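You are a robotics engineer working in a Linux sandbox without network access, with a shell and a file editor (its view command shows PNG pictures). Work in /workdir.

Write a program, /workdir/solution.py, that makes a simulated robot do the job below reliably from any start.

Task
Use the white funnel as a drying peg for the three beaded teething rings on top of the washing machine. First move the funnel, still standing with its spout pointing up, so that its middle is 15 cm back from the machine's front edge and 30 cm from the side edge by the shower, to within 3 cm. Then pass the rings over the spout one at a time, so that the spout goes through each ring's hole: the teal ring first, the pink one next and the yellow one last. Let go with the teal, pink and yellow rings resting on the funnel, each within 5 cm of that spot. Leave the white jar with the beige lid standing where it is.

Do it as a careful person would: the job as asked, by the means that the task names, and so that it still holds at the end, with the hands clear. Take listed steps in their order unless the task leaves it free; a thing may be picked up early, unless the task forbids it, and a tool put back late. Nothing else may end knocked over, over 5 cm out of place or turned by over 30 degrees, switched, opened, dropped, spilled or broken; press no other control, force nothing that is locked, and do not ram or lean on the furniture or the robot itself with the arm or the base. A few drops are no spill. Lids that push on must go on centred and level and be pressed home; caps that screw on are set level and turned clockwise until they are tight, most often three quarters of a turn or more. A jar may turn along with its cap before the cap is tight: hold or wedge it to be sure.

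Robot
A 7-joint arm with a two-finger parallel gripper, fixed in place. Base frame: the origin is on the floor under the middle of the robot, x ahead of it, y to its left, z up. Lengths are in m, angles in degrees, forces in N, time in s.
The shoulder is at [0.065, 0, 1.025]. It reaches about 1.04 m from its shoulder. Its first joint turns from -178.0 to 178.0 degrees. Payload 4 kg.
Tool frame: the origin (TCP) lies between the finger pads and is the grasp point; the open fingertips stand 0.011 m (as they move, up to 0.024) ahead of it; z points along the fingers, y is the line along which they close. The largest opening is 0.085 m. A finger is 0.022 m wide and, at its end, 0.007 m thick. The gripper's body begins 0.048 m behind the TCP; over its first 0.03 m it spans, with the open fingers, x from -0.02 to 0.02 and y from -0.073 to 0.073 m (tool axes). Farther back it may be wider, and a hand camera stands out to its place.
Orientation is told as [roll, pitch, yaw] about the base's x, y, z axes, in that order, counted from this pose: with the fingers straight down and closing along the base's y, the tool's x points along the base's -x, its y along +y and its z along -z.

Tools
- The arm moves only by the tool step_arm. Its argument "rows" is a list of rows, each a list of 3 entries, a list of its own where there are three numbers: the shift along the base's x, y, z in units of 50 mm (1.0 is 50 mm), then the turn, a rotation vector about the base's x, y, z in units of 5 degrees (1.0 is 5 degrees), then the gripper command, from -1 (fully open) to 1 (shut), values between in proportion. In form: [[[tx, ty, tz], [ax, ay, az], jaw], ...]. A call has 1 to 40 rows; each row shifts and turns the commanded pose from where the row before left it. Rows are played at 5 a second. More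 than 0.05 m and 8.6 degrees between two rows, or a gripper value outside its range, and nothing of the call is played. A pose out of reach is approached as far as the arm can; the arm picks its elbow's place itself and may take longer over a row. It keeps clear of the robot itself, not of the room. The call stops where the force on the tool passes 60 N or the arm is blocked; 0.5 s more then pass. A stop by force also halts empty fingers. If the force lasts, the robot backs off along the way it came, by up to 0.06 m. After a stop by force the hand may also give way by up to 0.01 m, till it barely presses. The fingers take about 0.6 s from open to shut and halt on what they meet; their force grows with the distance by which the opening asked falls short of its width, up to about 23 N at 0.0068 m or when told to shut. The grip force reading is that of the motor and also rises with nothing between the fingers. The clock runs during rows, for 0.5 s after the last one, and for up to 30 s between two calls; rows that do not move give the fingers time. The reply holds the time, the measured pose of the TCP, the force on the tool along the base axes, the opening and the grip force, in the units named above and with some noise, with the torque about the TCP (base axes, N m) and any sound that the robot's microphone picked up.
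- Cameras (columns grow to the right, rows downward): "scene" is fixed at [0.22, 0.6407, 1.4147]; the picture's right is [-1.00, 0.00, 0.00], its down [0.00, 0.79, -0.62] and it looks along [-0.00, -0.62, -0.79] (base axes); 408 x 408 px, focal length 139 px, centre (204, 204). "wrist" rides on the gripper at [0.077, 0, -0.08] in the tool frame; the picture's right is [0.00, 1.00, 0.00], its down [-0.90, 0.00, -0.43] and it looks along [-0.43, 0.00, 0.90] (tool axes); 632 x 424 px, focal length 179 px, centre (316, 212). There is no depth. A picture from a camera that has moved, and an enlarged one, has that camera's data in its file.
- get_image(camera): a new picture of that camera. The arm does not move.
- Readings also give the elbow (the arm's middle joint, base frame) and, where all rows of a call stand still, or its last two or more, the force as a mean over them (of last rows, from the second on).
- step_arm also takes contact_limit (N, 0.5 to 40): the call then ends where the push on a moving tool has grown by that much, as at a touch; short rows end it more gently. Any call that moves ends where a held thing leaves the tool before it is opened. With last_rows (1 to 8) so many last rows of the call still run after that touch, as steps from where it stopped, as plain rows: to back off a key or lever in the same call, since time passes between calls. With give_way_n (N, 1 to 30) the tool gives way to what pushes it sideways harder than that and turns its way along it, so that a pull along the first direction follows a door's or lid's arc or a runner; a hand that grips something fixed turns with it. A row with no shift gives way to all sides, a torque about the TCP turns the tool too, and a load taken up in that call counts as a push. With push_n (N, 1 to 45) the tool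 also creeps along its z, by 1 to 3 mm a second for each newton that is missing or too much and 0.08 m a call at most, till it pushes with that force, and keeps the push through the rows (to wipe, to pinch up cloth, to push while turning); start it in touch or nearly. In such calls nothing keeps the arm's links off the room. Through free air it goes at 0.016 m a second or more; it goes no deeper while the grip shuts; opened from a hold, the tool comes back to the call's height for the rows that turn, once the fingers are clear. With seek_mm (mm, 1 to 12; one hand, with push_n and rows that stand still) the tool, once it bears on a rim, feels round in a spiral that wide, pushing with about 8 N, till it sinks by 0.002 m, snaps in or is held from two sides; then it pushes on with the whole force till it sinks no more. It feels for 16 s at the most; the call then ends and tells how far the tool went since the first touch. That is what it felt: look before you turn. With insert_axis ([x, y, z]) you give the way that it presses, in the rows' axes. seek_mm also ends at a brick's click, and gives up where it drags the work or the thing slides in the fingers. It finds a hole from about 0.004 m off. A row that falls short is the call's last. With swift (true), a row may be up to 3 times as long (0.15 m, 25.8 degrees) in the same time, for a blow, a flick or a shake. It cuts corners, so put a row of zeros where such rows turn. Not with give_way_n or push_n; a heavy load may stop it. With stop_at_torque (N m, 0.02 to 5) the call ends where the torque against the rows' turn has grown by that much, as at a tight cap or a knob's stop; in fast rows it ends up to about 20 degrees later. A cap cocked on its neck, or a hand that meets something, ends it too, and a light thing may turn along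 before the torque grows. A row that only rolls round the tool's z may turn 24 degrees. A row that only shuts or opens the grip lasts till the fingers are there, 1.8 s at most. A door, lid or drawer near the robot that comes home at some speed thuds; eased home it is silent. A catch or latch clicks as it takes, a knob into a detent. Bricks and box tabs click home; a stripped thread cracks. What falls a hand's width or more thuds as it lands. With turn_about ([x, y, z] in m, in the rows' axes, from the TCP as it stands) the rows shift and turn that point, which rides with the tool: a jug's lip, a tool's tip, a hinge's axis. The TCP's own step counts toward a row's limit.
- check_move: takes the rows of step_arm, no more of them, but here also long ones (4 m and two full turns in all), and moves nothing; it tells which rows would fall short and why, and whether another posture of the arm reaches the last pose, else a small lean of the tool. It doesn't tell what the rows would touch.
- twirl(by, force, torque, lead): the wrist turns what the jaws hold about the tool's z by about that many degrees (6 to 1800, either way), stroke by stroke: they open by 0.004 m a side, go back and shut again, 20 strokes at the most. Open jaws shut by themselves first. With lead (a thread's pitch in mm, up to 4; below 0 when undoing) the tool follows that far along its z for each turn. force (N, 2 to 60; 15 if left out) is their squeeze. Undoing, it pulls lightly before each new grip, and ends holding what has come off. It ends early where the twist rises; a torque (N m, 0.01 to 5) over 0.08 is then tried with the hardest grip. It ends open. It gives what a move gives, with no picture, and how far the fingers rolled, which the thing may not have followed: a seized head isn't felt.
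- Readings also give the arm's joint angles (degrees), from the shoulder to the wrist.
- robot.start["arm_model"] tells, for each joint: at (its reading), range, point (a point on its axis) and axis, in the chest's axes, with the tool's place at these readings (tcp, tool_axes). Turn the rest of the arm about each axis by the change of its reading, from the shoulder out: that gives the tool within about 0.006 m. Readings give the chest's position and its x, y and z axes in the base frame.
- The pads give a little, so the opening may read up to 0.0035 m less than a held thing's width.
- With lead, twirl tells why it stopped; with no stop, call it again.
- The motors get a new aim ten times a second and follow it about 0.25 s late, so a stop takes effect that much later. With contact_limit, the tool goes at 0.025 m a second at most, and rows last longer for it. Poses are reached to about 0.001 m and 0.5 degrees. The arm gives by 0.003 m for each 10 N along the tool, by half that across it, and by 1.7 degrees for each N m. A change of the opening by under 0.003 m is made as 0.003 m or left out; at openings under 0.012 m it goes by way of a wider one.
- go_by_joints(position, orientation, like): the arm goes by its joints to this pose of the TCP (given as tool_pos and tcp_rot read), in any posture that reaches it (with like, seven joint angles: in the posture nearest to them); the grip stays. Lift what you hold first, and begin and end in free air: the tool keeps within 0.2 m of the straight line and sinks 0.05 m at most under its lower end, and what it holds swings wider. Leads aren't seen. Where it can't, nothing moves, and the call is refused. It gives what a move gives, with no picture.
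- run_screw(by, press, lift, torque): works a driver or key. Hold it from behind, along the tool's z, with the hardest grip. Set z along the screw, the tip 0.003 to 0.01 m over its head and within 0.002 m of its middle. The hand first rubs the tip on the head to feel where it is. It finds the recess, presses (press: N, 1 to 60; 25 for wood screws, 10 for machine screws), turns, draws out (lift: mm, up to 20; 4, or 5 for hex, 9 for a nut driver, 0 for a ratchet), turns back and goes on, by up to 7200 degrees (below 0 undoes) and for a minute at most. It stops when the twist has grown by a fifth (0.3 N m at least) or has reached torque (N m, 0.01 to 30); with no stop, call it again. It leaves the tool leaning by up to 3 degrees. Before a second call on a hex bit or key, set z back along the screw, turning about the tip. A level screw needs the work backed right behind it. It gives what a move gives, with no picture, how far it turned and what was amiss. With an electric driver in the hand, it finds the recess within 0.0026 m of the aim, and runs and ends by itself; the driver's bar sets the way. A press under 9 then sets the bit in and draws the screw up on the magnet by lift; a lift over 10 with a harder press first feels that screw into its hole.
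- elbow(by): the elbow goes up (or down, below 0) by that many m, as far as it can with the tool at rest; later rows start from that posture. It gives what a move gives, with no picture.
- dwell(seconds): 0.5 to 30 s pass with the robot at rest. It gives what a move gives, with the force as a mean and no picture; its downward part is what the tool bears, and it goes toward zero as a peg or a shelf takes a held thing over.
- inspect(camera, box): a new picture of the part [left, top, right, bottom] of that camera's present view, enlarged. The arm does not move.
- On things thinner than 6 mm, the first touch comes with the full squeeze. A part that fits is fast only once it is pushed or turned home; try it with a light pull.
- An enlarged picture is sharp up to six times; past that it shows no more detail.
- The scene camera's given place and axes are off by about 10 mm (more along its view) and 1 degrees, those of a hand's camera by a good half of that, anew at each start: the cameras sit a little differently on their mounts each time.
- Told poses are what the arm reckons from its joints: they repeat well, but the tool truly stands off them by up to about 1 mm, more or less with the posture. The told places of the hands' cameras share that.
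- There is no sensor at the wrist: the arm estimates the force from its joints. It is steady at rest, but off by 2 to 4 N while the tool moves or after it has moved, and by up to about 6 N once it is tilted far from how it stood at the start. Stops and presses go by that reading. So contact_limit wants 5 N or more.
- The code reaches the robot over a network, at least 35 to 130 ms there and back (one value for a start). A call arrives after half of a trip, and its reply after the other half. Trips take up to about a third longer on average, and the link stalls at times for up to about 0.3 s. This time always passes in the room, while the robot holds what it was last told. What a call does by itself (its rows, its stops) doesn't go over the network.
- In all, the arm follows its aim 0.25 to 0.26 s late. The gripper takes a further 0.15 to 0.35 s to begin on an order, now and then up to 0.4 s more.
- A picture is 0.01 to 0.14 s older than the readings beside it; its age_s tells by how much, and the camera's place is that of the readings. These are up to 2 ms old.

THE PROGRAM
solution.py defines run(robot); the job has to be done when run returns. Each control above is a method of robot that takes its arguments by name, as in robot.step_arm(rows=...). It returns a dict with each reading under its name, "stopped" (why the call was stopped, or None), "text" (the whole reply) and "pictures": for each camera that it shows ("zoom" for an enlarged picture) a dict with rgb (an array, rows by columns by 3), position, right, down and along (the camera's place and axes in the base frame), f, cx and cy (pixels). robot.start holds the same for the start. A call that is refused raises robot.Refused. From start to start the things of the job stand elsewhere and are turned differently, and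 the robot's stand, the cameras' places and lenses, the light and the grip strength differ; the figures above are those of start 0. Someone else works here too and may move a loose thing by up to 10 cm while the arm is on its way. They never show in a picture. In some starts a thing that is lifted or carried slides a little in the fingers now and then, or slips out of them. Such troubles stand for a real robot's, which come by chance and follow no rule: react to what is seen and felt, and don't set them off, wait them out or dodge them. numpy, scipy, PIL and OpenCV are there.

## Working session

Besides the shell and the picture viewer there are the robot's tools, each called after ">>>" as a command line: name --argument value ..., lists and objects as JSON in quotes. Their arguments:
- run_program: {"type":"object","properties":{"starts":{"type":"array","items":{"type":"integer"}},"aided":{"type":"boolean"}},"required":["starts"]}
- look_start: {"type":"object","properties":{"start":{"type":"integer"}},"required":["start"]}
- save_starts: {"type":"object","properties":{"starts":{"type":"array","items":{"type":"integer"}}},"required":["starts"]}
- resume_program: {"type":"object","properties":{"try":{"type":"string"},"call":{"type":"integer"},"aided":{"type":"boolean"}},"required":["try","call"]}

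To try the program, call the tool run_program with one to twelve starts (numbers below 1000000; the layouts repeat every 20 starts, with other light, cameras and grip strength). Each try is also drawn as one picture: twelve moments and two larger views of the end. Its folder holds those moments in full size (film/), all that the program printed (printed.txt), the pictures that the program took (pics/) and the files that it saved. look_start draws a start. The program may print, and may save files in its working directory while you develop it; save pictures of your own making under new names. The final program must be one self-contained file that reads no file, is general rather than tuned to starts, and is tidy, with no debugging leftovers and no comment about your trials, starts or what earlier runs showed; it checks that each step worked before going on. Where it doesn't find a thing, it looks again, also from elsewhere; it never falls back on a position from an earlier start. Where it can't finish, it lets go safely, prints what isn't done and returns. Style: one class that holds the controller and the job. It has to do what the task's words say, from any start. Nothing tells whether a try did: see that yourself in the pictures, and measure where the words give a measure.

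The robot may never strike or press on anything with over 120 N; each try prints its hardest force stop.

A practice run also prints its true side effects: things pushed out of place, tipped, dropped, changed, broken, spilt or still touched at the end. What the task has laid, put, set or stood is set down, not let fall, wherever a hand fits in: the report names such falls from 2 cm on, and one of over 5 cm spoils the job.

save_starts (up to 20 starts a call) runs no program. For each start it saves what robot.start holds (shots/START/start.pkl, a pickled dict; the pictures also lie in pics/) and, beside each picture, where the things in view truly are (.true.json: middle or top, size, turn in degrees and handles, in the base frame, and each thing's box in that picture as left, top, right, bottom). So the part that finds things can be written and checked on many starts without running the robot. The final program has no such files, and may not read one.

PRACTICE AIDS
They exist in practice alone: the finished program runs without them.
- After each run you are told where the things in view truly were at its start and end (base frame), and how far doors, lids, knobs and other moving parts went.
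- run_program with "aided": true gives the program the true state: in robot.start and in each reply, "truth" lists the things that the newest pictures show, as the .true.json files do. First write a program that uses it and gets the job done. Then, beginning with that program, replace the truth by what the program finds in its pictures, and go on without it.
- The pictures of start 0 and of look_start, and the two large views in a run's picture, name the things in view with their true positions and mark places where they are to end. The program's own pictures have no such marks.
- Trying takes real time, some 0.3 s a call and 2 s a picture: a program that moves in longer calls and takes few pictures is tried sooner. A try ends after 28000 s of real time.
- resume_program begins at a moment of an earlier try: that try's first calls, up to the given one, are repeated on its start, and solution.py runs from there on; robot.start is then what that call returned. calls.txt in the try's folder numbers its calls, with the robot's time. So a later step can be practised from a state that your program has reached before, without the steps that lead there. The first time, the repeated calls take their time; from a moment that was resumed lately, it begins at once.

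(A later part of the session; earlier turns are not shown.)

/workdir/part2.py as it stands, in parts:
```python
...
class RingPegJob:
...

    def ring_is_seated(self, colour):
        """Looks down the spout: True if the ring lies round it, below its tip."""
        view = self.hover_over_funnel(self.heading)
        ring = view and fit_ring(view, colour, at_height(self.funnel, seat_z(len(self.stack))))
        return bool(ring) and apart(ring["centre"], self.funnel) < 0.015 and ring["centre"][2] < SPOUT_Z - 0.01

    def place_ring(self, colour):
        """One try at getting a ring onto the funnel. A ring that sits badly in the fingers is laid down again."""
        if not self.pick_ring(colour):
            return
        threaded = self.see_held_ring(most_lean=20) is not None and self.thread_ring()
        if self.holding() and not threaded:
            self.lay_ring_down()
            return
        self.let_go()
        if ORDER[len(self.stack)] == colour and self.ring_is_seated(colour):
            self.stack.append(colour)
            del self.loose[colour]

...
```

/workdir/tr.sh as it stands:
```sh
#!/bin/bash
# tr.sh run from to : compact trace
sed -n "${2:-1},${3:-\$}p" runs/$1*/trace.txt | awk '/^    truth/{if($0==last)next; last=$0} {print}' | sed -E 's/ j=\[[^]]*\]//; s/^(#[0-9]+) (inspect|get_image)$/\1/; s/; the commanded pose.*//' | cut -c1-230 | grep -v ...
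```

>>> run_program --starts '[117,307,316,301,328,357,341,363,345,366,311,324]'

```text
start 117: the program ran to its end; ended at 181 s after 133 calls; force stops 0; side effects: none; picture: runs/027_start117/film.png
truly, at the start (base frame, m): funnel middle [0.58, 0.156, 0.912], turned -135.0 degrees; washer top top [0.5, 0.292, 0.85], turned -45.0 degrees; teething ring middle [0.293, 0.378, 0.858], turned 170.0 degrees; teething ring middle [0.449, 0.431, 0.858], turned 152.0 degrees; teething ring middle [0.366, 0.277, 0.858], turned -46.0 degrees; scent bead jar middle [0.706, 0.228, 0.917], turned -88.0 degrees; washer program dial middle [0.377, 0.169, 0.783], turned to 0.0 degrees (shut 0.0, open 310.0); washer temperature button middle [0.484, 0.085, 0.758], slid to -0.0 (shut 0.0, open 0.003); washer start button middle [0.564, 0.005, 0.758], slid to -0.0 (shut 0.0, open 0.003)
truly, at the end (base frame, m): funnel middle [0.499, 0.289, 0.912], turned -135.0 degrees; teething ring middle [0.498, 0.29, 0.918], turned 63.0 degrees; teething ring middle [0.498, 0.289, 0.935], turned 64.0 degrees; teething ring middle [0.498, 0.29, 0.952], turned -140.0 degrees; scent bead jar middle [0.706, 0.228, 0.917], turned -88.0 degrees; jar lid middle [0.706, 0.228, 0.991], turned -88.0 degrees; washer program dial middle [0.377, 0.169, 0.783], turned to 0.0 degrees (shut 0.0, open 310.0)
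truly, parts that move: washer program dial turns from 0 (shut) to 310 (open) degrees: 0 at the start, 0 to 0 on the way, 0 at the end; washer temperature button slides from 0 (shut) to 3 (open) mm: -0 at the start, -0 to -0 on the way, -0 at the end; washer start button slides from 0 (shut) to 3 (open) mm: -0 at the start, -0 to -0 on the way, -0 at the end; detergent drawer slides from 0 (shut) to 170 (open) mm: 0 at the start, 0 to 0 on the way, 0 at the end; washer door turns from 0 (shut) to 125 (open) degrees: 0 at the start, 0 to 0 on the way, 0 at the end
Done: the funnel is 2 mm from its spot and bears the rings in the order teal, pink, yellow.

start 307: the program ran to its end; ended at 186 s after 127 calls; force stops 0; side effects: none; picture: runs/027_start307/film.png
truly, at the start (base frame, m): funnel middle [0.651, 0.183, 0.912], turned -141.0 degrees; washer top top [0.5, 0.363, 0.85], turned -45.0 degrees; teething ring middle [0.271, 0.493, 0.858], turned 129.0 degrees; teething ring middle [0.406, 0.498, 0.858], turned -78.0 degrees; teething ring middle [0.338, 0.373, 0.858], turned 157.0 degrees; scent bead jar middle [0.714, 0.324, 0.917], turned -38.0 degrees; washer temperature button middle [0.484, 0.156, 0.758], slid to -0.0 (shut 0.0, open 0.003); washer program dial middle [0.377, 0.24, 0.783], turned to 0.0 degrees (shut 0.0, open 310.0); washer start button middle [0.564, 0.076, 0.758], slid to -0.0 (shut 0.0, open 0.003)
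truly, at the end (base frame, m): funnel middle [0.508, 0.355, 0.912], turned -109.0 degrees; washer top top [0.5, 0.363, 0.85], turned -45.0 degrees; teething ring middle [0.508, 0.356, 0.918], turned 26.0 degrees; teething ring middle [0.502, 0.355, 0.935], turned -162.0 degrees; teething ring middle [0.512, 0.355, 0.952], turned 61.0 degrees; scent bead jar middle [0.714, 0.324, 0.917], turned -38.0 degrees; jar lid middle [0.714, 0.324, 0.991], turned -38.0 degrees; washer program dial middle [0.377, 0.24, 0.783], turned to 0.0 degrees (shut 0.0, open 310.0); toilet roll middle [0.712, 0.542, 1.172], turned -25.0 degrees; toilet roll middle [0.609, 0.636, 1.172], turned -72.0 degrees
truly, parts that move: washer temperature button slides from 0 (shut) to 3 (open) mm: -0 at the start, -0 to -0 on the way, -0 at the end; washer program dial turns from 0 (shut) to 310 (open) degrees: 0 at the start, 0 to 0 on the way, 0 at the end; washer start button slides from 0 (shut) to 3 (open) mm: -0 at the start, -0 to -0 on the way, -0 at the end; washer door turns from 0 (shut) to 125 (open) degrees: 0 at the start, 0 to 0 on the way, 0 at the end
Done: the funnel is 11 mm from its spot and bears the rings in the order teal, pink, yellow.

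start 316: the program ran to its end; ended at 176 s after 124 calls; force stops 0; side effects: none; picture: runs/027_start316/film.png
truly, at the start (base frame, m): funnel middle [0.518, 0.224, 0.912], turned -38.0 degrees; washer top top [0.535, 0.327, 0.85], turned -45.0 degrees; teething ring middle [0.368, 0.46, 0.858], turned 129.0 degrees; teething ring middle [0.505, 0.494, 0.858], turned -144.0 degrees; teething ring middle [0.41, 0.354, 0.858], turned -135.0 degrees; scent bead jar middle [0.721, 0.293, 0.917], turned -160.0 degrees; washer program dial middle [0.412, 0.205, 0.783], turned to 0.0 degrees (shut 0.0, open 310.0); washer temperature button middle [0.519, 0.12, 0.758], slid to -0.0 (shut 0.0, open 0.003)
truly, at the end (base frame, m): funnel middle [0.53, 0.325, 0.912], turned -39.0 degrees; teething ring middle [0.53, 0.326, 0.918], turned 5.0 degrees; teething ring middle [0.531, 0.327, 0.935], turned 85.0 degrees; teething ring middle [0.531, 0.327, 0.952], turned 123.0 degrees; scent bead jar middle [0.721, 0.293, 0.917], turned -160.0 degrees; jar lid middle [0.721, 0.293, 0.991], turned -160.0 degrees; washer program dial middle [0.412, 0.205, 0.783], turned to 0.0 degrees (shut 0.0, open 310.0); toilet roll middle [0.748, 0.506, 1.172], turned -25.0 degrees; toilet roll middle [0.644, 0.6, 1.172], turned -72.0 degrees
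truly, parts that move: washer program dial turns from 0 (shut) to 310 (open) degrees: 0 at the start, 0 to 0 on the way, 0 at the end; washer temperature button slides from 0 (shut) to 3 (open) mm: -0 at the start, -0 to -0 on the way, -0 at the end; detergent drawer slides from 0 (shut) to 170 (open) mm: 0 at the start, 0 to 0 on the way, 0 at the end; washer door turns from 0 (shut) to 125 (open) degrees: 0 at the start, 0 to 0 on the way, 0 at the end
Done: the funnel is 1 mm from its spot and bears the rings in the order teal, pink, yellow.

start 301: the program ran to its end; ended at 168 s after 127 calls; force stops 0; side effects: none; picture: runs/027_start301/film.png
truly, at the start (base frame, m): funnel middle [0.559, 0.198, 0.912], turned 141.0 degrees; washer top top [0.535, 0.327, 0.85], turned -45.0 degrees; teething ring middle [0.309, 0.388, 0.858], turned -50.0 degrees; teething ring middle [0.406, 0.559, 0.858], turned -53.0 degrees; teething ring middle [0.434, 0.385, 0.858], turned 55.0 degrees; scent bead jar middle [0.669, 0.11, 0.917], turned -36.0 degrees; jar lid middle [0.669, 0.11, 0.991], turned -36.0 degrees; washer program dial middle [0.412, 0.205, 0.783], turned to 0.0 degrees (shut 0.0, open 310.0)
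truly, at the end (base frame, m): funnel middle [0.531, 0.324, 0.912], turned 141.0 degrees; teething ring middle [0.531, 0.325, 0.918], turned -175.0 degrees; teething ring middle [0.532, 0.324, 0.935], turned -178.0 degrees; teething ring middle [0.532, 0.324, 0.952], turned 3.0 degrees; scent bead jar middle [0.669, 0.11, 0.917], turned -36.0 degrees; jar lid middle [0.669, 0.11, 0.991], turned -36.0 degrees; washer program dial middle [0.412, 0.205, 0.783], turned to 0.0 degrees (shut 0.0, open 310.0); toilet roll middle [0.748, 0.506, 1.172], turned -25.0 degrees; toilet roll middle [0.644, 0.6, 1.172], turned -72.0 degrees
truly, parts that move: washer program dial turns from 0 (shut) to 310 (open) degrees: 0 at the start, 0 to 0 on the way, 0 at the end; detergent drawer slides from 0 (shut) to 170 (open) mm: 0 at the start, 0 to 0 on the way, 0 at the end; washer door turns from 0 (shut) to 125 (open) degrees: 0 at the start, 0 to 0 on the way, 0 at the end
Done: the funnel is 1 mm from its spot and bears the rings in the order teal, pink, yellow.

start 328: the program ran to its end; ended at 181 s after 134 calls; force stops 0; side effects: none; picture: runs/027_start328/film.png
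truly, at the start (base frame, m): funnel middle [0.571, 0.143, 0.912], turned -132.0 degrees; washer top top [0.465, 0.327, 0.85], turned -45.0 degrees; teething ring middle [0.279, 0.422, 0.858], turned -40.0 degrees; teething ring middle [0.331, 0.556, 0.858], turned 9.0 degrees; teething ring middle [0.339, 0.354, 0.858], turned -135.0 degrees; scent bead jar middle [0.641, 0.301, 0.917], turned 175.0 degrees; washer start button middle [0.528, 0.04, 0.758], slid to -0.0 (shut 0.0, open 0.003); jar lid middle [0.641, 0.301, 0.991], turned 175.0 degrees; washer temperature button middle [0.448, 0.12, 0.758], slid to -0.0 (shut 0.0, open 0.003); washer program dial middle [0.342, 0.205, 0.783], turned to 0.0 degrees (shut 0.0, open 310.0)
truly, at the end (base frame, m): funnel middle [0.46, 0.323, 0.912], turned -131.0 degrees; teething ring middle [0.459, 0.325, 0.919], turned 167.0 degrees; teething ring middle [0.46, 0.323, 0.936], turned -116.0 degrees; teething ring middle [0.46, 0.324, 0.953], turned 123.0 degrees; scent bead jar middle [0.641, 0.301, 0.917], turned 175.0 degrees; jar lid middle [0.641, 0.301, 0.991], turned 175.0 degrees; washer program dial middle [0.342, 0.205, 0.783], turned to 0.0 degrees (shut 0.0, open 310.0); toilet roll middle [0.677, 0.506, 1.172], turned -25.0 degrees; toilet roll middle [0.573, 0.6, 1.172], turned -72.0 degrees
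truly, parts that move: washer start button slides from 0 (shut) to 3 (open) mm: -0 at the start, -0 to -0 on the way, -0 at the end; washer temperature button slides from 0 (shut) to 3 (open) mm: -0 at the start, -0 to -0 on the way, -0 at the end; washer program dial turns from 0 (shut) to 310 (open) degrees: 0 at the start, 0 to 0 on the way, 0 at the end; detergent drawer slides from 0 (shut) to 170 (open) mm: 0 at the start, 0 to 0 on the way, 0 at the end
Done: the funnel is 1 mm from its spot and bears the rings in the order teal, pink, yellow.

start 357: the program ran to its end; ended at 170 s after 127 calls; force stops 0; side effects: none; picture: runs/027_start357/film.png
truly, at the start (base frame, m): funnel middle [0.58, 0.156, 0.912], turned -135.0 degrees; washer top top [0.5, 0.292, 0.85], turned -45.0 degrees; teething ring middle [0.293, 0.378, 0.858], turned 170.0 degrees; teething ring middle [0.449, 0.431, 0.858], turned 152.0 degrees; teething ring middle [0.366, 0.277, 0.858], turned -46.0 degrees; scent bead jar middle [0.706, 0.228, 0.917], turned -88.0 degrees; jar lid middle [0.706, 0.228, 0.991], turned -88.0 degrees; washer program dial middle [0.377, 0.169, 0.783], turned to 0.0 degrees (shut 0.0, open 310.0)
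truly, at the end (base frame, m): funnel middle [0.501, 0.283, 0.912], turned -135.0 degrees; teething ring middle [0.501, 0.286, 0.918], turned 58.0 degrees; teething ring middle [0.5, 0.284, 0.936], turned 56.0 degrees; teething ring middle [0.5, 0.285, 0.953], turned -144.0 degrees; scent bead jar middle [0.706, 0.228, 0.917], turned -88.0 degrees; jar lid middle [0.706, 0.228, 0.991], turned -88.0 degrees; washer program dial middle [0.377, 0.169, 0.783], turned to 0.0 degrees (shut 0.0, open 310.0); toilet roll middle [0.713, 0.471, 1.172], turned -25.0 degrees; toilet roll middle [0.609, 0.565, 1.172], turned -72.0 degrees
truly, parts that move: washer program dial turns from 0 (shut) to 310 (open) degrees: 0 at the start, 0 to 0 on the way, 0 at the end; detergent drawer slides from 0 (shut) to 170 (open) mm: 0 at the start, 0 to 0 on the way, 0 at the end; washer door turns from 0 (shut) to 125 (open) degrees: 0 at the start, 0 to 0 on the way, 0 at the end
Done: the funnel is 3 mm from its spot and bears the rings in the order teal, pink, yellow.

start 341: the program ran to its end; ended at 172 s after 125 calls; force stops 0; side effects: none; picture: runs/027_start341/film.png
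truly, at the start (base frame, m): funnel middle [0.559, 0.198, 0.912], turned 141.0 degrees; washer top top [0.535, 0.327, 0.85], turned -45.0 degrees; teething ring middle [0.309, 0.388, 0.858], turned -50.0 degrees; teething ring middle [0.406, 0.559, 0.858], turned -53.0 degrees; teething ring middle [0.434, 0.385, 0.858], turned 55.0 degrees; scent bead jar middle [0.669, 0.11, 0.917], turned -36.0 degrees; jar lid middle [0.669, 0.11, 0.991], turned -36.0 degrees; washer program dial middle [0.412, 0.205, 0.783], turned to 0.0 degrees (shut 0.0, open 310.0); washer temperature button middle [0.519, 0.12, 0.758], slid to -0.0 (shut 0.0, open 0.003); washer start button middle [0.599, 0.04, 0.758], slid to -0.0 (shut 0.0, open 0.003)
truly, at the end (base frame, m): funnel middle [0.529, 0.325, 0.912], turned 141.0 degrees; teething ring middle [0.528, 0.326, 0.918], turned -173.0 degrees; teething ring middle [0.529, 0.326, 0.935], turned -173.0 degrees; teething ring middle [0.528, 0.326, 0.952], turned 7.0 degrees; scent bead jar middle [0.669, 0.11, 0.917], turned -36.0 degrees; jar lid middle [0.669, 0.11, 0.991], turned -36.0 degrees; washer program dial middle [0.412, 0.205, 0.783], turned to 0.0 degrees (shut 0.0, open 310.0); toilet roll middle [0.748, 0.506, 1.172], turned -25.0 degrees; toilet roll middle [0.644, 0.6, 1.172], turned -72.0 degrees
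truly, parts that move: washer program dial turns from 0 (shut) to 310 (open) degrees: 0 at the start, 0 to 0 on the way, 0 at the end; washer temperature button slides from 0 (shut) to 3 (open) mm: -0 at the start, -0 to -0 on the way, -0 at the end; washer start button slides from 0 (shut) to 3 (open) mm: -0 at the start, -0 to -0 on the way, -0 at the end; washer door turns from 0 (shut) to 125 (open) degrees: 0 at the start, 0 to 0 on the way, 0 at the end
Done: the funnel is 1 mm from its spot and bears the rings in the order teal, pink, yellow.

start 363: the program ran to its end; ended at 180 s after 136 calls; force stops 0; side effects: none; picture: runs/027_start363/film.png
truly, at the start (base frame, m): funnel middle [0.508, 0.291, 0.912], turned -126.0 degrees; washer top top [0.5, 0.363, 0.85], turned -45.0 degrees; teething ring middle [0.292, 0.496, 0.858], turned -176.0 degrees; teething ring middle [0.472, 0.559, 0.858], turned -29.0 degrees; teething ring middle [0.39, 0.433, 0.858], turned -25.0 degrees; scent bead jar middle [0.684, 0.325, 0.917], turned 9.0 degrees
truly, at the end (base frame, m): funnel middle [0.498, 0.358, 0.912], turned -126.0 degrees; washer top top [0.5, 0.363, 0.85], turned -45.0 degrees; teething ring middle [0.496, 0.358, 0.918], turned 68.0 degrees; teething ring middle [0.497, 0.358, 0.935], turned -176.0 degrees; teething ring middle [0.497, 0.359, 0.952], turned -117.0 degrees; scent bead jar middle [0.684, 0.325, 0.917], turned 9.0 degrees; jar lid middle [0.684, 0.325, 0.991], turned 9.0 degrees; washer program dial middle [0.377, 0.24, 0.783], turned to 0.0 degrees (shut 0.0, open 310.0); toilet roll middle [0.712, 0.542, 1.172], turned -25.0 degrees; toilet roll middle [0.609, 0.636, 1.172], turned -72.0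 degrees
truly, parts that move: washer program dial turns from 0 (shut) to 310 (open) degrees: 0 at the start, 0 to 0 on the way, 0 at the end; detergent drawer slides from 0 (shut) to 170 (open) mm: 0 at the start, 0 to 0 on the way, 0 at the end
Done: the funnel is 1 mm from its spot and bears the rings in the order teal, pink, yellow.

start 345: the program ran to its end; ended at 175 s after 127 calls; force stops 0; side effects: none; picture: runs/027_start345/film.png
truly, at the start (base frame, m): funnel middle [0.577, 0.129, 0.912], turned 139.0 degrees; washer top top [0.465, 0.327, 0.85], turned -45.0 degrees; teething ring middle [0.228, 0.459, 0.858], turned -63.0 degrees; teething ring middle [0.315, 0.528, 0.858], turned 29.0 degrees; teething ring middle [0.296, 0.356, 0.858], turned 177.0 degrees; scent bead jar middle [0.631, 0.289, 0.917], turned 37.0 degrees; jar lid middle [0.631, 0.289, 0.991], turned 37.0 degrees; washer start button middle [0.528, 0.04, 0.758], slid to -0.0 (shut 0.0, open 0.003); washer temperature button middle [0.448, 0.12, 0.758], slid to -0.0 (shut 0.0, open 0.003); washer program dial middle [0.342, 0.205, 0.783], turned to 0.0 degrees (shut 0.0, open 310.0)
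truly, at the end (base frame, m): funnel middle [0.462, 0.324, 0.912], turned 139.0 degrees; teething ring middle [0.461, 0.325, 0.918], turned -177.0 degrees; teething ring middle [0.462, 0.325, 0.935], turned -96.0 degrees; teething ring middle [0.461, 0.325, 0.952], turned 63.0 degrees; scent bead jar middle [0.631, 0.289, 0.917], turned 37.0 degrees; jar lid middle [0.631, 0.289, 0.991], turned 37.0 degrees; washer program dial middle [0.342, 0.205, 0.783], turned to 0.0 degrees (shut 0.0, open 310.0); toilet roll middle [0.677, 0.506, 1.172], turned -25.0 degrees; toilet roll middle [0.573, 0.6, 1.172], turned -72.0 degrees
truly, parts that move: washer start button slides from 0 (shut) to 3 (open) mm: -0 at the start, -0 to -0 on the way, -0 at the end; washer temperature button slides from 0 (shut) to 3 (open) mm: -0 at the start, -0 to -0 on the way, -0 at the end; washer program dial turns from 0 (shut) to 310 (open) degrees: 0 at the start, 0 to 0 on the way, 0 at the end; detergent drawer slides from 0 (shut) to 170 (open) mm: 0 at the start, 0 to 0 on the way, 0 at the end; washer door turns from 0 (shut) to 125 (open) degrees: 0 at the start, 0 to 0 on the way, 0 at the end
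Done: the funnel is 1 mm from its spot and bears the rings in the order teal, pink, yellow.

start 366: the program ran to its end; ended at 190 s after 138 calls; force stops 0; side effects: none; picture: runs/027_start366/film.png
truly, at the start (base frame, m): funnel middle [0.416, 0.179, 0.912], turned 141.0 degrees; washer top top [0.394, 0.327, 0.85], turned -45.0 degrees; teething ring middle [0.206, 0.467, 0.858], turned -47.0 degrees; teething ring middle [0.35, 0.559, 0.858], turned -2.0 degrees; teething ring middle [0.264, 0.372, 0.858], turned -93.0 degrees; scent bead jar middle [0.6, 0.264, 0.917], turned 102.0 degrees; jar lid middle [0.6, 0.264, 0.991], turned 102.0 degrees; toilet roll middle [0.674, 0.431, 1.027], turned 147.0 degrees; toilet roll middle [0.606, 0.506, 1.172], turned -25.0 degrees; toilet roll middle [0.758, 0.348, 1.027], turned -119.0 degrees; washer program dial middle [0.271, 0.205, 0.783], turned to 0.0 degrees (shut 0.0, open 310.0); toilet roll middle [0.596, 0.517, 1.027], turned 53.0 degrees; toilet roll middle [0.672, 0.432, 0.929], turned 100.0 degrees
truly, at the end (base frame, m): funnel middle [0.391, 0.327, 0.912], turned 141.0 degrees; teething ring middle [0.39, 0.328, 0.918], turned -173.0 degrees; teething ring middle [0.391, 0.326, 0.935], turned -114.0 degrees; teething ring middle [0.39, 0.327, 0.952], turned 160.0 degrees; scent bead jar middle [0.6, 0.264, 0.917], turned 102.0 degrees; jar lid middle [0.6, 0.264, 0.991], turned 102.0 degrees; washer program dial middle [0.271, 0.205, 0.783], turned to 0.0 degrees (shut 0.0, open 310.0); toilet roll middle [0.606, 0.506, 1.172], turned -25.0 degrees; toilet roll middle [0.503, 0.6, 1.172], turned -72.0 degrees
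truly, parts that move: washer program dial turns from 0 (shut) to 310 (open) degrees: 0 at the start, 0 to 0 on the way, 0 at the end; detergent drawer slides from 0 (shut) to 170 (open) mm: 0 at the start, 0 to 0 on the way, 0 at the end; washer door turns from 0 (shut) to 125 (open) degrees: 0 at the start, 0 to 0 on the way, 0 at the end
Done: the funnel is 2 mm from its spot and bears the rings in the order teal, pink, yellow.

start 311: the program ran to its end; ended at 262 s after 209 calls; force stops 0; side effects: none; picture: runs/027_start311/film.png
truly, at the start (base frame, m): funnel middle [0.438, 0.262, 0.912], turned -42.0 degrees; washer top top [0.465, 0.327, 0.85], turned -45.0 degrees; teething ring middle [0.266, 0.484, 0.858], turned 89.0 degrees; teething ring middle [0.363, 0.562, 0.858], turned 31.0 degrees; teething ring middle [0.345, 0.39, 0.858], turned 29.0 degrees; scent bead jar middle [0.56, 0.134, 0.917], turned -63.0 degrees; jar lid middle [0.56, 0.134, 0.991], turned -63.0 degrees; washer program dial middle [0.342, 0.205, 0.783], turned to 0.0 degrees (shut 0.0, open 310.0)
truly, at the end (base frame, m): funnel middle [0.467, 0.317, 0.912], turned -45.0 degrees; washer top top [0.465, 0.327, 0.85], turned -45.0 degrees; teething ring middle [0.467, 0.317, 0.918], turned -30.0 degrees; teething ring middle [0.467, 0.317, 0.935], turned -114.0 degrees; teething ring middle [0.466, 0.317, 0.952], turned -68.0 degrees; scent bead jar middle [0.56, 0.134, 0.917], turned -63.0 degrees; jar lid middle [0.56, 0.134, 0.991], turned -63.0 degrees; washer program dial middle [0.342, 0.205, 0.783], turned to 0.0 degrees (shut 0.0, open 310.0); toilet roll middle [0.677, 0.506, 1.172], turned -25.0 degrees; toilet roll middle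 [0.573, 0.6, 1.172], turned -72.0 degrees
truly, parts that move: washer program dial turns from 0 (shut) to 310 (open) degrees: 0 at the start, 0 to 0 on the way, 0 at the end; detergent drawer slides from 0 (shut) to 170 (open) mm: 0 at the start, 0 to 0 on the way, 0 at the end; washer door turns from 0 (shut) to 125 (open) degrees: 0 at the start, 0 to 0 on the way, 0 at the end
Done: the funnel is 3 mm from its spot and bears the rings in the order teal, pink, yellow.

start 324: the program ran to its end; ended at 194 s after 146 calls; force stops 0; side effects: none; picture: runs/027_start324/film.png
truly, at the start (base frame, m): funnel middle [0.424, 0.246, 0.912], turned 140.0 degrees; washer top top [0.429, 0.363, 0.85], turned -45.0 degrees; teething ring middle [0.236, 0.532, 0.858], turned 35.0 degrees; teething ring middle [0.426, 0.56, 0.858], turned -95.0 degrees; teething ring middle [0.304, 0.389, 0.858], turned -135.0 degrees; scent bead jar middle [0.616, 0.318, 0.917], turned -12.0 degrees; washer start button middle [0.493, 0.076, 0.758], slid to -0.0 (shut 0.0, open 0.003); washer temperature button middle [0.413, 0.156, 0.758], slid to -0.0 (shut 0.0, open 0.003); jar lid middle [0.616, 0.318, 0.991], turned -12.0 degrees; washer program dial middle [0.306, 0.24, 0.783], turned to 0.0 degrees (shut 0.0, open 310.0)
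truly, at the end (base frame, m): funnel middle [0.427, 0.361, 0.912], turned 140.0 degrees; teething ring middle [0.427, 0.361, 0.919], turned -93.0 degrees; teething ring middle [0.427, 0.36, 0.936], turned -138.0 degrees; teething ring middle [0.427, 0.361, 0.953], turned 125.0 degrees; scent bead jar middle [0.616, 0.318, 0.917], turned -12.0 degrees; jar lid middle [0.616, 0.318, 0.991], turned -12.0 degrees; washer program dial middle [0.306, 0.24, 0.783], turned to 0.0 degrees (shut 0.0, open 310.0); toilet roll middle [0.642, 0.542, 1.172], turned -25.0 degrees; toilet roll middle [0.538, 0.636, 1.172], turned -72.0 degrees
truly, parts that move: washer start button slides from 0 (shut) to 3 (open) mm: -0 at the start, -0 to -0 on the way, -0 at the end; washer temperature button slides from 0 (shut) to 3 (open) mm: -0 at the start, -0 to -0 on the way, -0 at the end; washer program dial turns from 0 (shut) to 310 (open) degrees: 0 at the start, 0 to 0 on the way, 0 at the end; detergent drawer slides from 0 (shut) to 170 (open) mm: 0 at the start, 0 to 0 on the way, 0 at the end; washer door turns from 0 (shut) to 125 (open) degrees: 0 at the start, 0 to 0 on the way, 0 at the end
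Done: the funnel is 1 mm from its spot and bears the rings in the order teal, pink, yellow.
```

```bash
cd /workdir && ./tr.sh 027_start307 1 75 | cut -c1-190
```

```text
#1 t=9.3 n=40 [0.2489, 0.2296, 1.1974] [0.2, 19.0, -138.5] F[0.6, -1.4, 0.3] w=0.0851 g=0.1  
#2 t=11.6 n=8 [0.242, 0.2422, 1.2] [0.0, 19.9, -126.3] F[-0.5, -1.1, -0.1] w=0.0851 g=0.0  
find_top() -> ([0.3913, 0.2431, 0.85], 44.21, 0.813)
#4 t=19.5 n=0 [0.5274, 0.3754, 1.0775] [-0.4, 50.0, -135.9] F[-1.9, 1.0, -0.4] w=0.0851 g=0.2  
#5 t=20.5 n=2 [0.527, 0.3756, 1.0562] [0.4, 50.0, -135.8] F[0.2, 0.9, 0.5] w=0.0851 g=0.0  
fit_mount() -> ([-0.0021, -0.0034, -0.0015, -0.0009, 0.0075, 0.0067], 0.9821)
#7 t=23.4 n=9 [0.3913, 0.2431, 1.1806] [0.1, 20.2, -135.8] F[-0.8, 0.2, -0.2] w=0.0851 g=0.1  
find_top() -> ([0.3914, 0.2544, 0.85], 44.21, 0.6249)
#9 t=24.7 n=2 [0.3915, 0.2546, 1.1795] [0.1, 19.7, -135.8] F[-0.8, 1.3, -0.2] w=0.0851 g=0.1  
spot_funnel() -> ([0.6514, 0.1822, 0.975], 0.7928)
note_things() -> {'pink', 'yellow', 'teal', 'jar'}
survey() -> None
funnel_target() -> ([0.4989, 0.359, 0.975], 0.06646)
best_heading() -> 27.78
#11 t=28.1 n=0 [0.6123, 0.1605, 1.0666] [0.1, 20.0, -152.2] F[-0.4, 1.5, 0.4] w=0.0851 g=0.0  
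#12 t=29.2 n=2 [0.6108, 0.1616, 1.0475] [0.2, 20.1, -152.2] F[-0.6, 1.1, 0.8] w=0.0851 g=0.1  
spot_spout([0.6514, 0.1822, 0.975], 0.04) -> [0.6514, 0.1831, 0.975]
note_things() -> {'pink', 'yellow', 'teal', 'jar'}
funnel_target() -> ([0.4989, 0.359, 0.975], 0.06646)
#15 t=31.4 n=6 [0.6462, 0.1807, 1.0147] [-0.2, 19.9, -152.3] F[-0.8, 0.9, 0.0] w=0.0452 g=0.0  
spot_spout([0.6514, 0.1831, 0.975], 0.008) -> [0.6511, 0.1828, 0.975]
#17 t=34.8 n=9c [0.646, 0.1793, 0.96] [-0.2, 19.9, -152.3] F[-0.7, 0.5, 1.5] w=0.0452 g=0.0  
spot_spout([0.6511, 0.1828, 0.975], 0.008) -> [0.6508, 0.1828, 0.975]
#19 t=36.8 n=3 [0.646, 0.1793, 0.9601] [-0.1, 19.9, -152.3] F[-0.9, 0.5, 1.4] w=0.0173 g=33.0  
#20 t=38.0 n=3 [0.646, 0.1793, 0.9601] [-0.1, 19.9, -152.3] F[-0.7, 0.4, 1.5] w=0.0173 g=32.8  
funnel_route([0.4989, 0.359, 0.975]) -> (0.008, [0.5748, 0.2709, 0.975])
#21 t=39.3 n=2 [0.6457, 0.1809, 0.9684] [-0.1, 19.9, -152.3] F[-1.5, 0.8, -1.1] w=0.0173 g=32.7  
#22 t=42.1 n=11 [0.5695, 0.268, 0.9679] [-0.1, 19.9, -152.3] F[-0.4, -0.4, -0.7] w=0.0173 g=32.7  
#23 t=44.9 n=11 [0.4939, 0.3555, 0.9679] [0.4, 20.0, -152.0] F[0.3, 0.3, 0.4] w=0.0173 g=33.3  
#24 t=46.1 n=3c [0.4934, 0.3559, 0.9604] [-0.3, 20.4, -152.2] F[0.2, 1.2, 1.8] w=0.0173 g=32.9  
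#25 t=47.9 n=3 [0.4933, 0.3557, 0.96] [-0.3, 20.4, -152.2] F[0.5, 1.2, 1.0] w=0.0452 g=0.0  
#26 t=49.1 n=3 [0.4933, 0.3557, 0.9599] [-0.3, 20.4, -152.2] F[0.3, 1.1, 0.7] w=0.0452 g=0.2  
move_funnel() -> None
#27 t=50.6 n=4 [0.4933, 0.3555, 1.0367] [0.2, 20.3, -152.0] F[-1.1, 0.6, 0.7] w=0.0452 g=0.1  
#28 t=52.8 n=8 [0.3911, 0.2542, 1.1801] [-0.1, 20.1, -136.0] F[1.5, 1.5, -0.1] w=0.0851 g=0.1  
spot_funnel() -> ([0.4996, 0.3597, 0.975], 1.406)
note_things() -> {'yellow', 'teal', 'pink'}
survey() -> None
best_heading() -> 67.31
#30 t=55.4 n=0 [0.2644, 0.475, 1.0571] [-0.1, 19.9, -112.9] F[0.7, 0.0, 0.1] w=0.0851 g=0.2  
#31 t=56.5 n=2 [0.2643, 0.4738, 1.0368] [0.1, 20.1, -112.5] F[-0.1, -0.1, 2.0] w=0.0851 g=0.1  
note_things() -> {'yellow', 'teal', 'pink'}
tip_over({view}, teal) -> False
fit_ring(teal, [0.2709, 0.4916, 0.8585]) -> {centre=[0.2711, 0.4925, 0.8608] normal=[-0.0163, -0.0013, 0.9999] n=(275, 275) s=1}
best_heading() -> 67.29
#34 t=57.9 n=2 [0.2703, 0.4897, 1.0368] [0.1, 20.1, -112.5] F[-0.2, -0.8, 0.9] w=0.0851 g=0.0  
#35 t=60.1 n=8 [0.2699, 0.4899, 0.9009] [0.1, 20.0, -112.9] F[0.9, 0.2, 1.5] w=0.0851 g=0.1  
fit_ring(teal, [0.2711, 0.4925, 0.8585]) -> {centre=[0.2709, 0.493, 0.8608] normal=[-0.0055, -0.0047, 1.0] n=(282, 282) s=1}
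#37 t=61.4 n=2 [0.2697, 0.4899, 0.8896] [-0.1, 19.7, -112.5] F[0.8, 0.1, 0.3] w=0.0851 g=0.0  
#38 t=63.1 n=4c [0.2695, 0.4908, 0.8708] [0.1, 20.2, -112.9] F[-0.6, 0.3, 0.4] w=0.0851 g=0.0  
#39 t=64.7 n=3 [0.2694, 0.4905, 0.8715] [0.1, 20.2, -112.9] F[-0.8, -0.4, 1.2] w=0.0608 g=1.7  
#40 t=66.2 n=2 [0.2699, 0.4904, 0.875] [-0.1, 19.8, -112.8] F[-0.9, -1.3, -0.2] w=0.0452 g=28.3  
#41 t=67.5 n=3 [0.2698, 0.4903, 0.8753] [-0.3, 20.0, -112.8] F[-0.6, -0.2, -0.7] w=0.0439 g=28.2  
#42 t=68.7 n=3 [0.2698, 0.4904, 0.8753] [-0.3, 20.0, -112.8] F[-0.6, -0.2, -0.8] w=0.0439 g=28.4  
#43 t=70.3 n=5 [0.2701, 0.4901, 0.9061] [-0.3, 20.0, -112.8] F[-0.9, -0.3, -0.6] w=0.0439 g=28.7  
pick_ring(teal) -> True
fit_ring(teal, [0.2713, 0.4929, 0.8934], [0.9225, -0.3859, -0.0049], 0.6652) -> {centre=[0.2715, 0.4939, 0.8915] normal=[0.0026, -0.0039, 1.0] n=(204, 204) s=0.6846}
best_heading() -> -56.41
#45 t=76.4 n=26 [0.436, 0.4556, 0.9057] [0.2, 20.2, 123.8] F[-2.0, 1.1, 0.3] w=0.0439 g=28.9  
carry_ring([0.4363, 0.4551, 0.975], -56.41) -> True
#46 t=78.0 n=5 [0.4368, 0.4554, 1.0161] [0.1, 19.6, 123.9] F[-1.6, 0.8, 0.6] w=0.0439 g=28.4  
#47 t=79.4 n=4 [0.4687, 0.4051, 1.0151] [0.1, 20.2, 123.4] F[-0.1, 1.7, 0.8] w=0.0439 g=28.5  
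```

```bash
cd /workdir && for r in runs/027_*; do echo "$r: $(grep -cE 'out of reach' $r/trace.txt) oor; $(grep -E 'left the tool|body|touch|contact' $r/trace.txt | sed -E 's/^(#[0-9]+) t=[0-9.]+ n=[0-9c]+ (\[[^]]*\]).* w=([0-9.]+).* j=\[[^]]*\] /\1 \2 w\3 /' | cut -c1-90 | tr '\n' ';')"; grep -E '^(pick_ring|thread_ring|ring_is_seated|lay_ring_down|move_funnel)' $r/trace.txt | sed -E 's/pick_ring/P/; s/thread_ring\(\)/T/; s/ring_is_seated/S/; s/ -> True//; s/ -> None//' | tr '\n' ' '; echo; done
```

```text
runs/027_start117: 0 oor; 
move_funnel() move_funnel() P(teal) T S(teal) P(pink) T S(pink) P(yellow) T S(yellow) 
runs/027_start301: 0 oor; #70 [0.4029, 0.5566, 0.8732] w0.0517 stopped in row 2: the held thing left the tool; the c;#104 [0.4305, 0.3846, 0.871] w0.0616 stopped in row 3: the held thing left the tool; the c;
move_funnel() P(teal) T S(teal) P(pink) T S(pink) P(yellow) T S(yellow) 
runs/027_start307: 0 oor; 
move_funnel() P(teal) T S(teal) P(pink) T S(pink) P(yellow) T S(yellow) 
runs/027_start311: 0 oor; #88 [0.373, 0.5135, 0.9037] w0.0072 stopped in row 10: the held thing left the tool; the c;#110 [0.3689, 0.5382, 0.9052] w0.0319 stopped in row 5: the held thing left the tool; the ;#168 [0.3854, 0.4034, 0.9052] w0.0365 stopped in row 15: the held thing left the tool; the;
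move_funnel() move_funnel() P(teal) T S(teal) P(pink) T -> False S(pink) -> False P(pink) -> False P(pink) T S(pink) P(yellow) T -> False S(yellow) -> False P(yellow) T S(yellow) 
runs/027_start316: 0 oor; 
move_funnel() P(teal) T S(teal) P(pink) T S(pink) P(yellow) T S(yellow) 
runs/027_start324: 0 oor; 
move_funnel() move_funnel() P(teal) T S(teal) P(pink) T S(pink) P(yellow) T S(yellow) 
runs/027_start328: 0 oor; 
move_funnel() move_funnel() P(teal) T S(teal) P(pink) T S(pink) P(yellow) T S(yellow) 
runs/027_start341: 0 oor; 
move_funnel() P(teal) T S(teal) P(pink) T S(pink) P(yellow) T S(yellow) 
runs/027_start345: 0 oor; 
move_funnel() P(teal) T S(teal) P(pink) T S(pink) P(yellow) T S(yellow) 
runs/027_start357: 0 oor; 
move_funnel() P(teal) T S(teal) P(pink) T S(pink) P(yellow) T S(yellow) 
runs/027_start363: 0 oor; 
move_funnel() move_funnel() P(teal) T S(teal) P(pink) T S(pink) P(yellow) T S(yellow) 
runs/027_start366: 0 oor; 
move_funnel() P(teal) T S(teal) P(pink) -> False P(pink) T S(pink) P(yellow) T S(yellow) 
```

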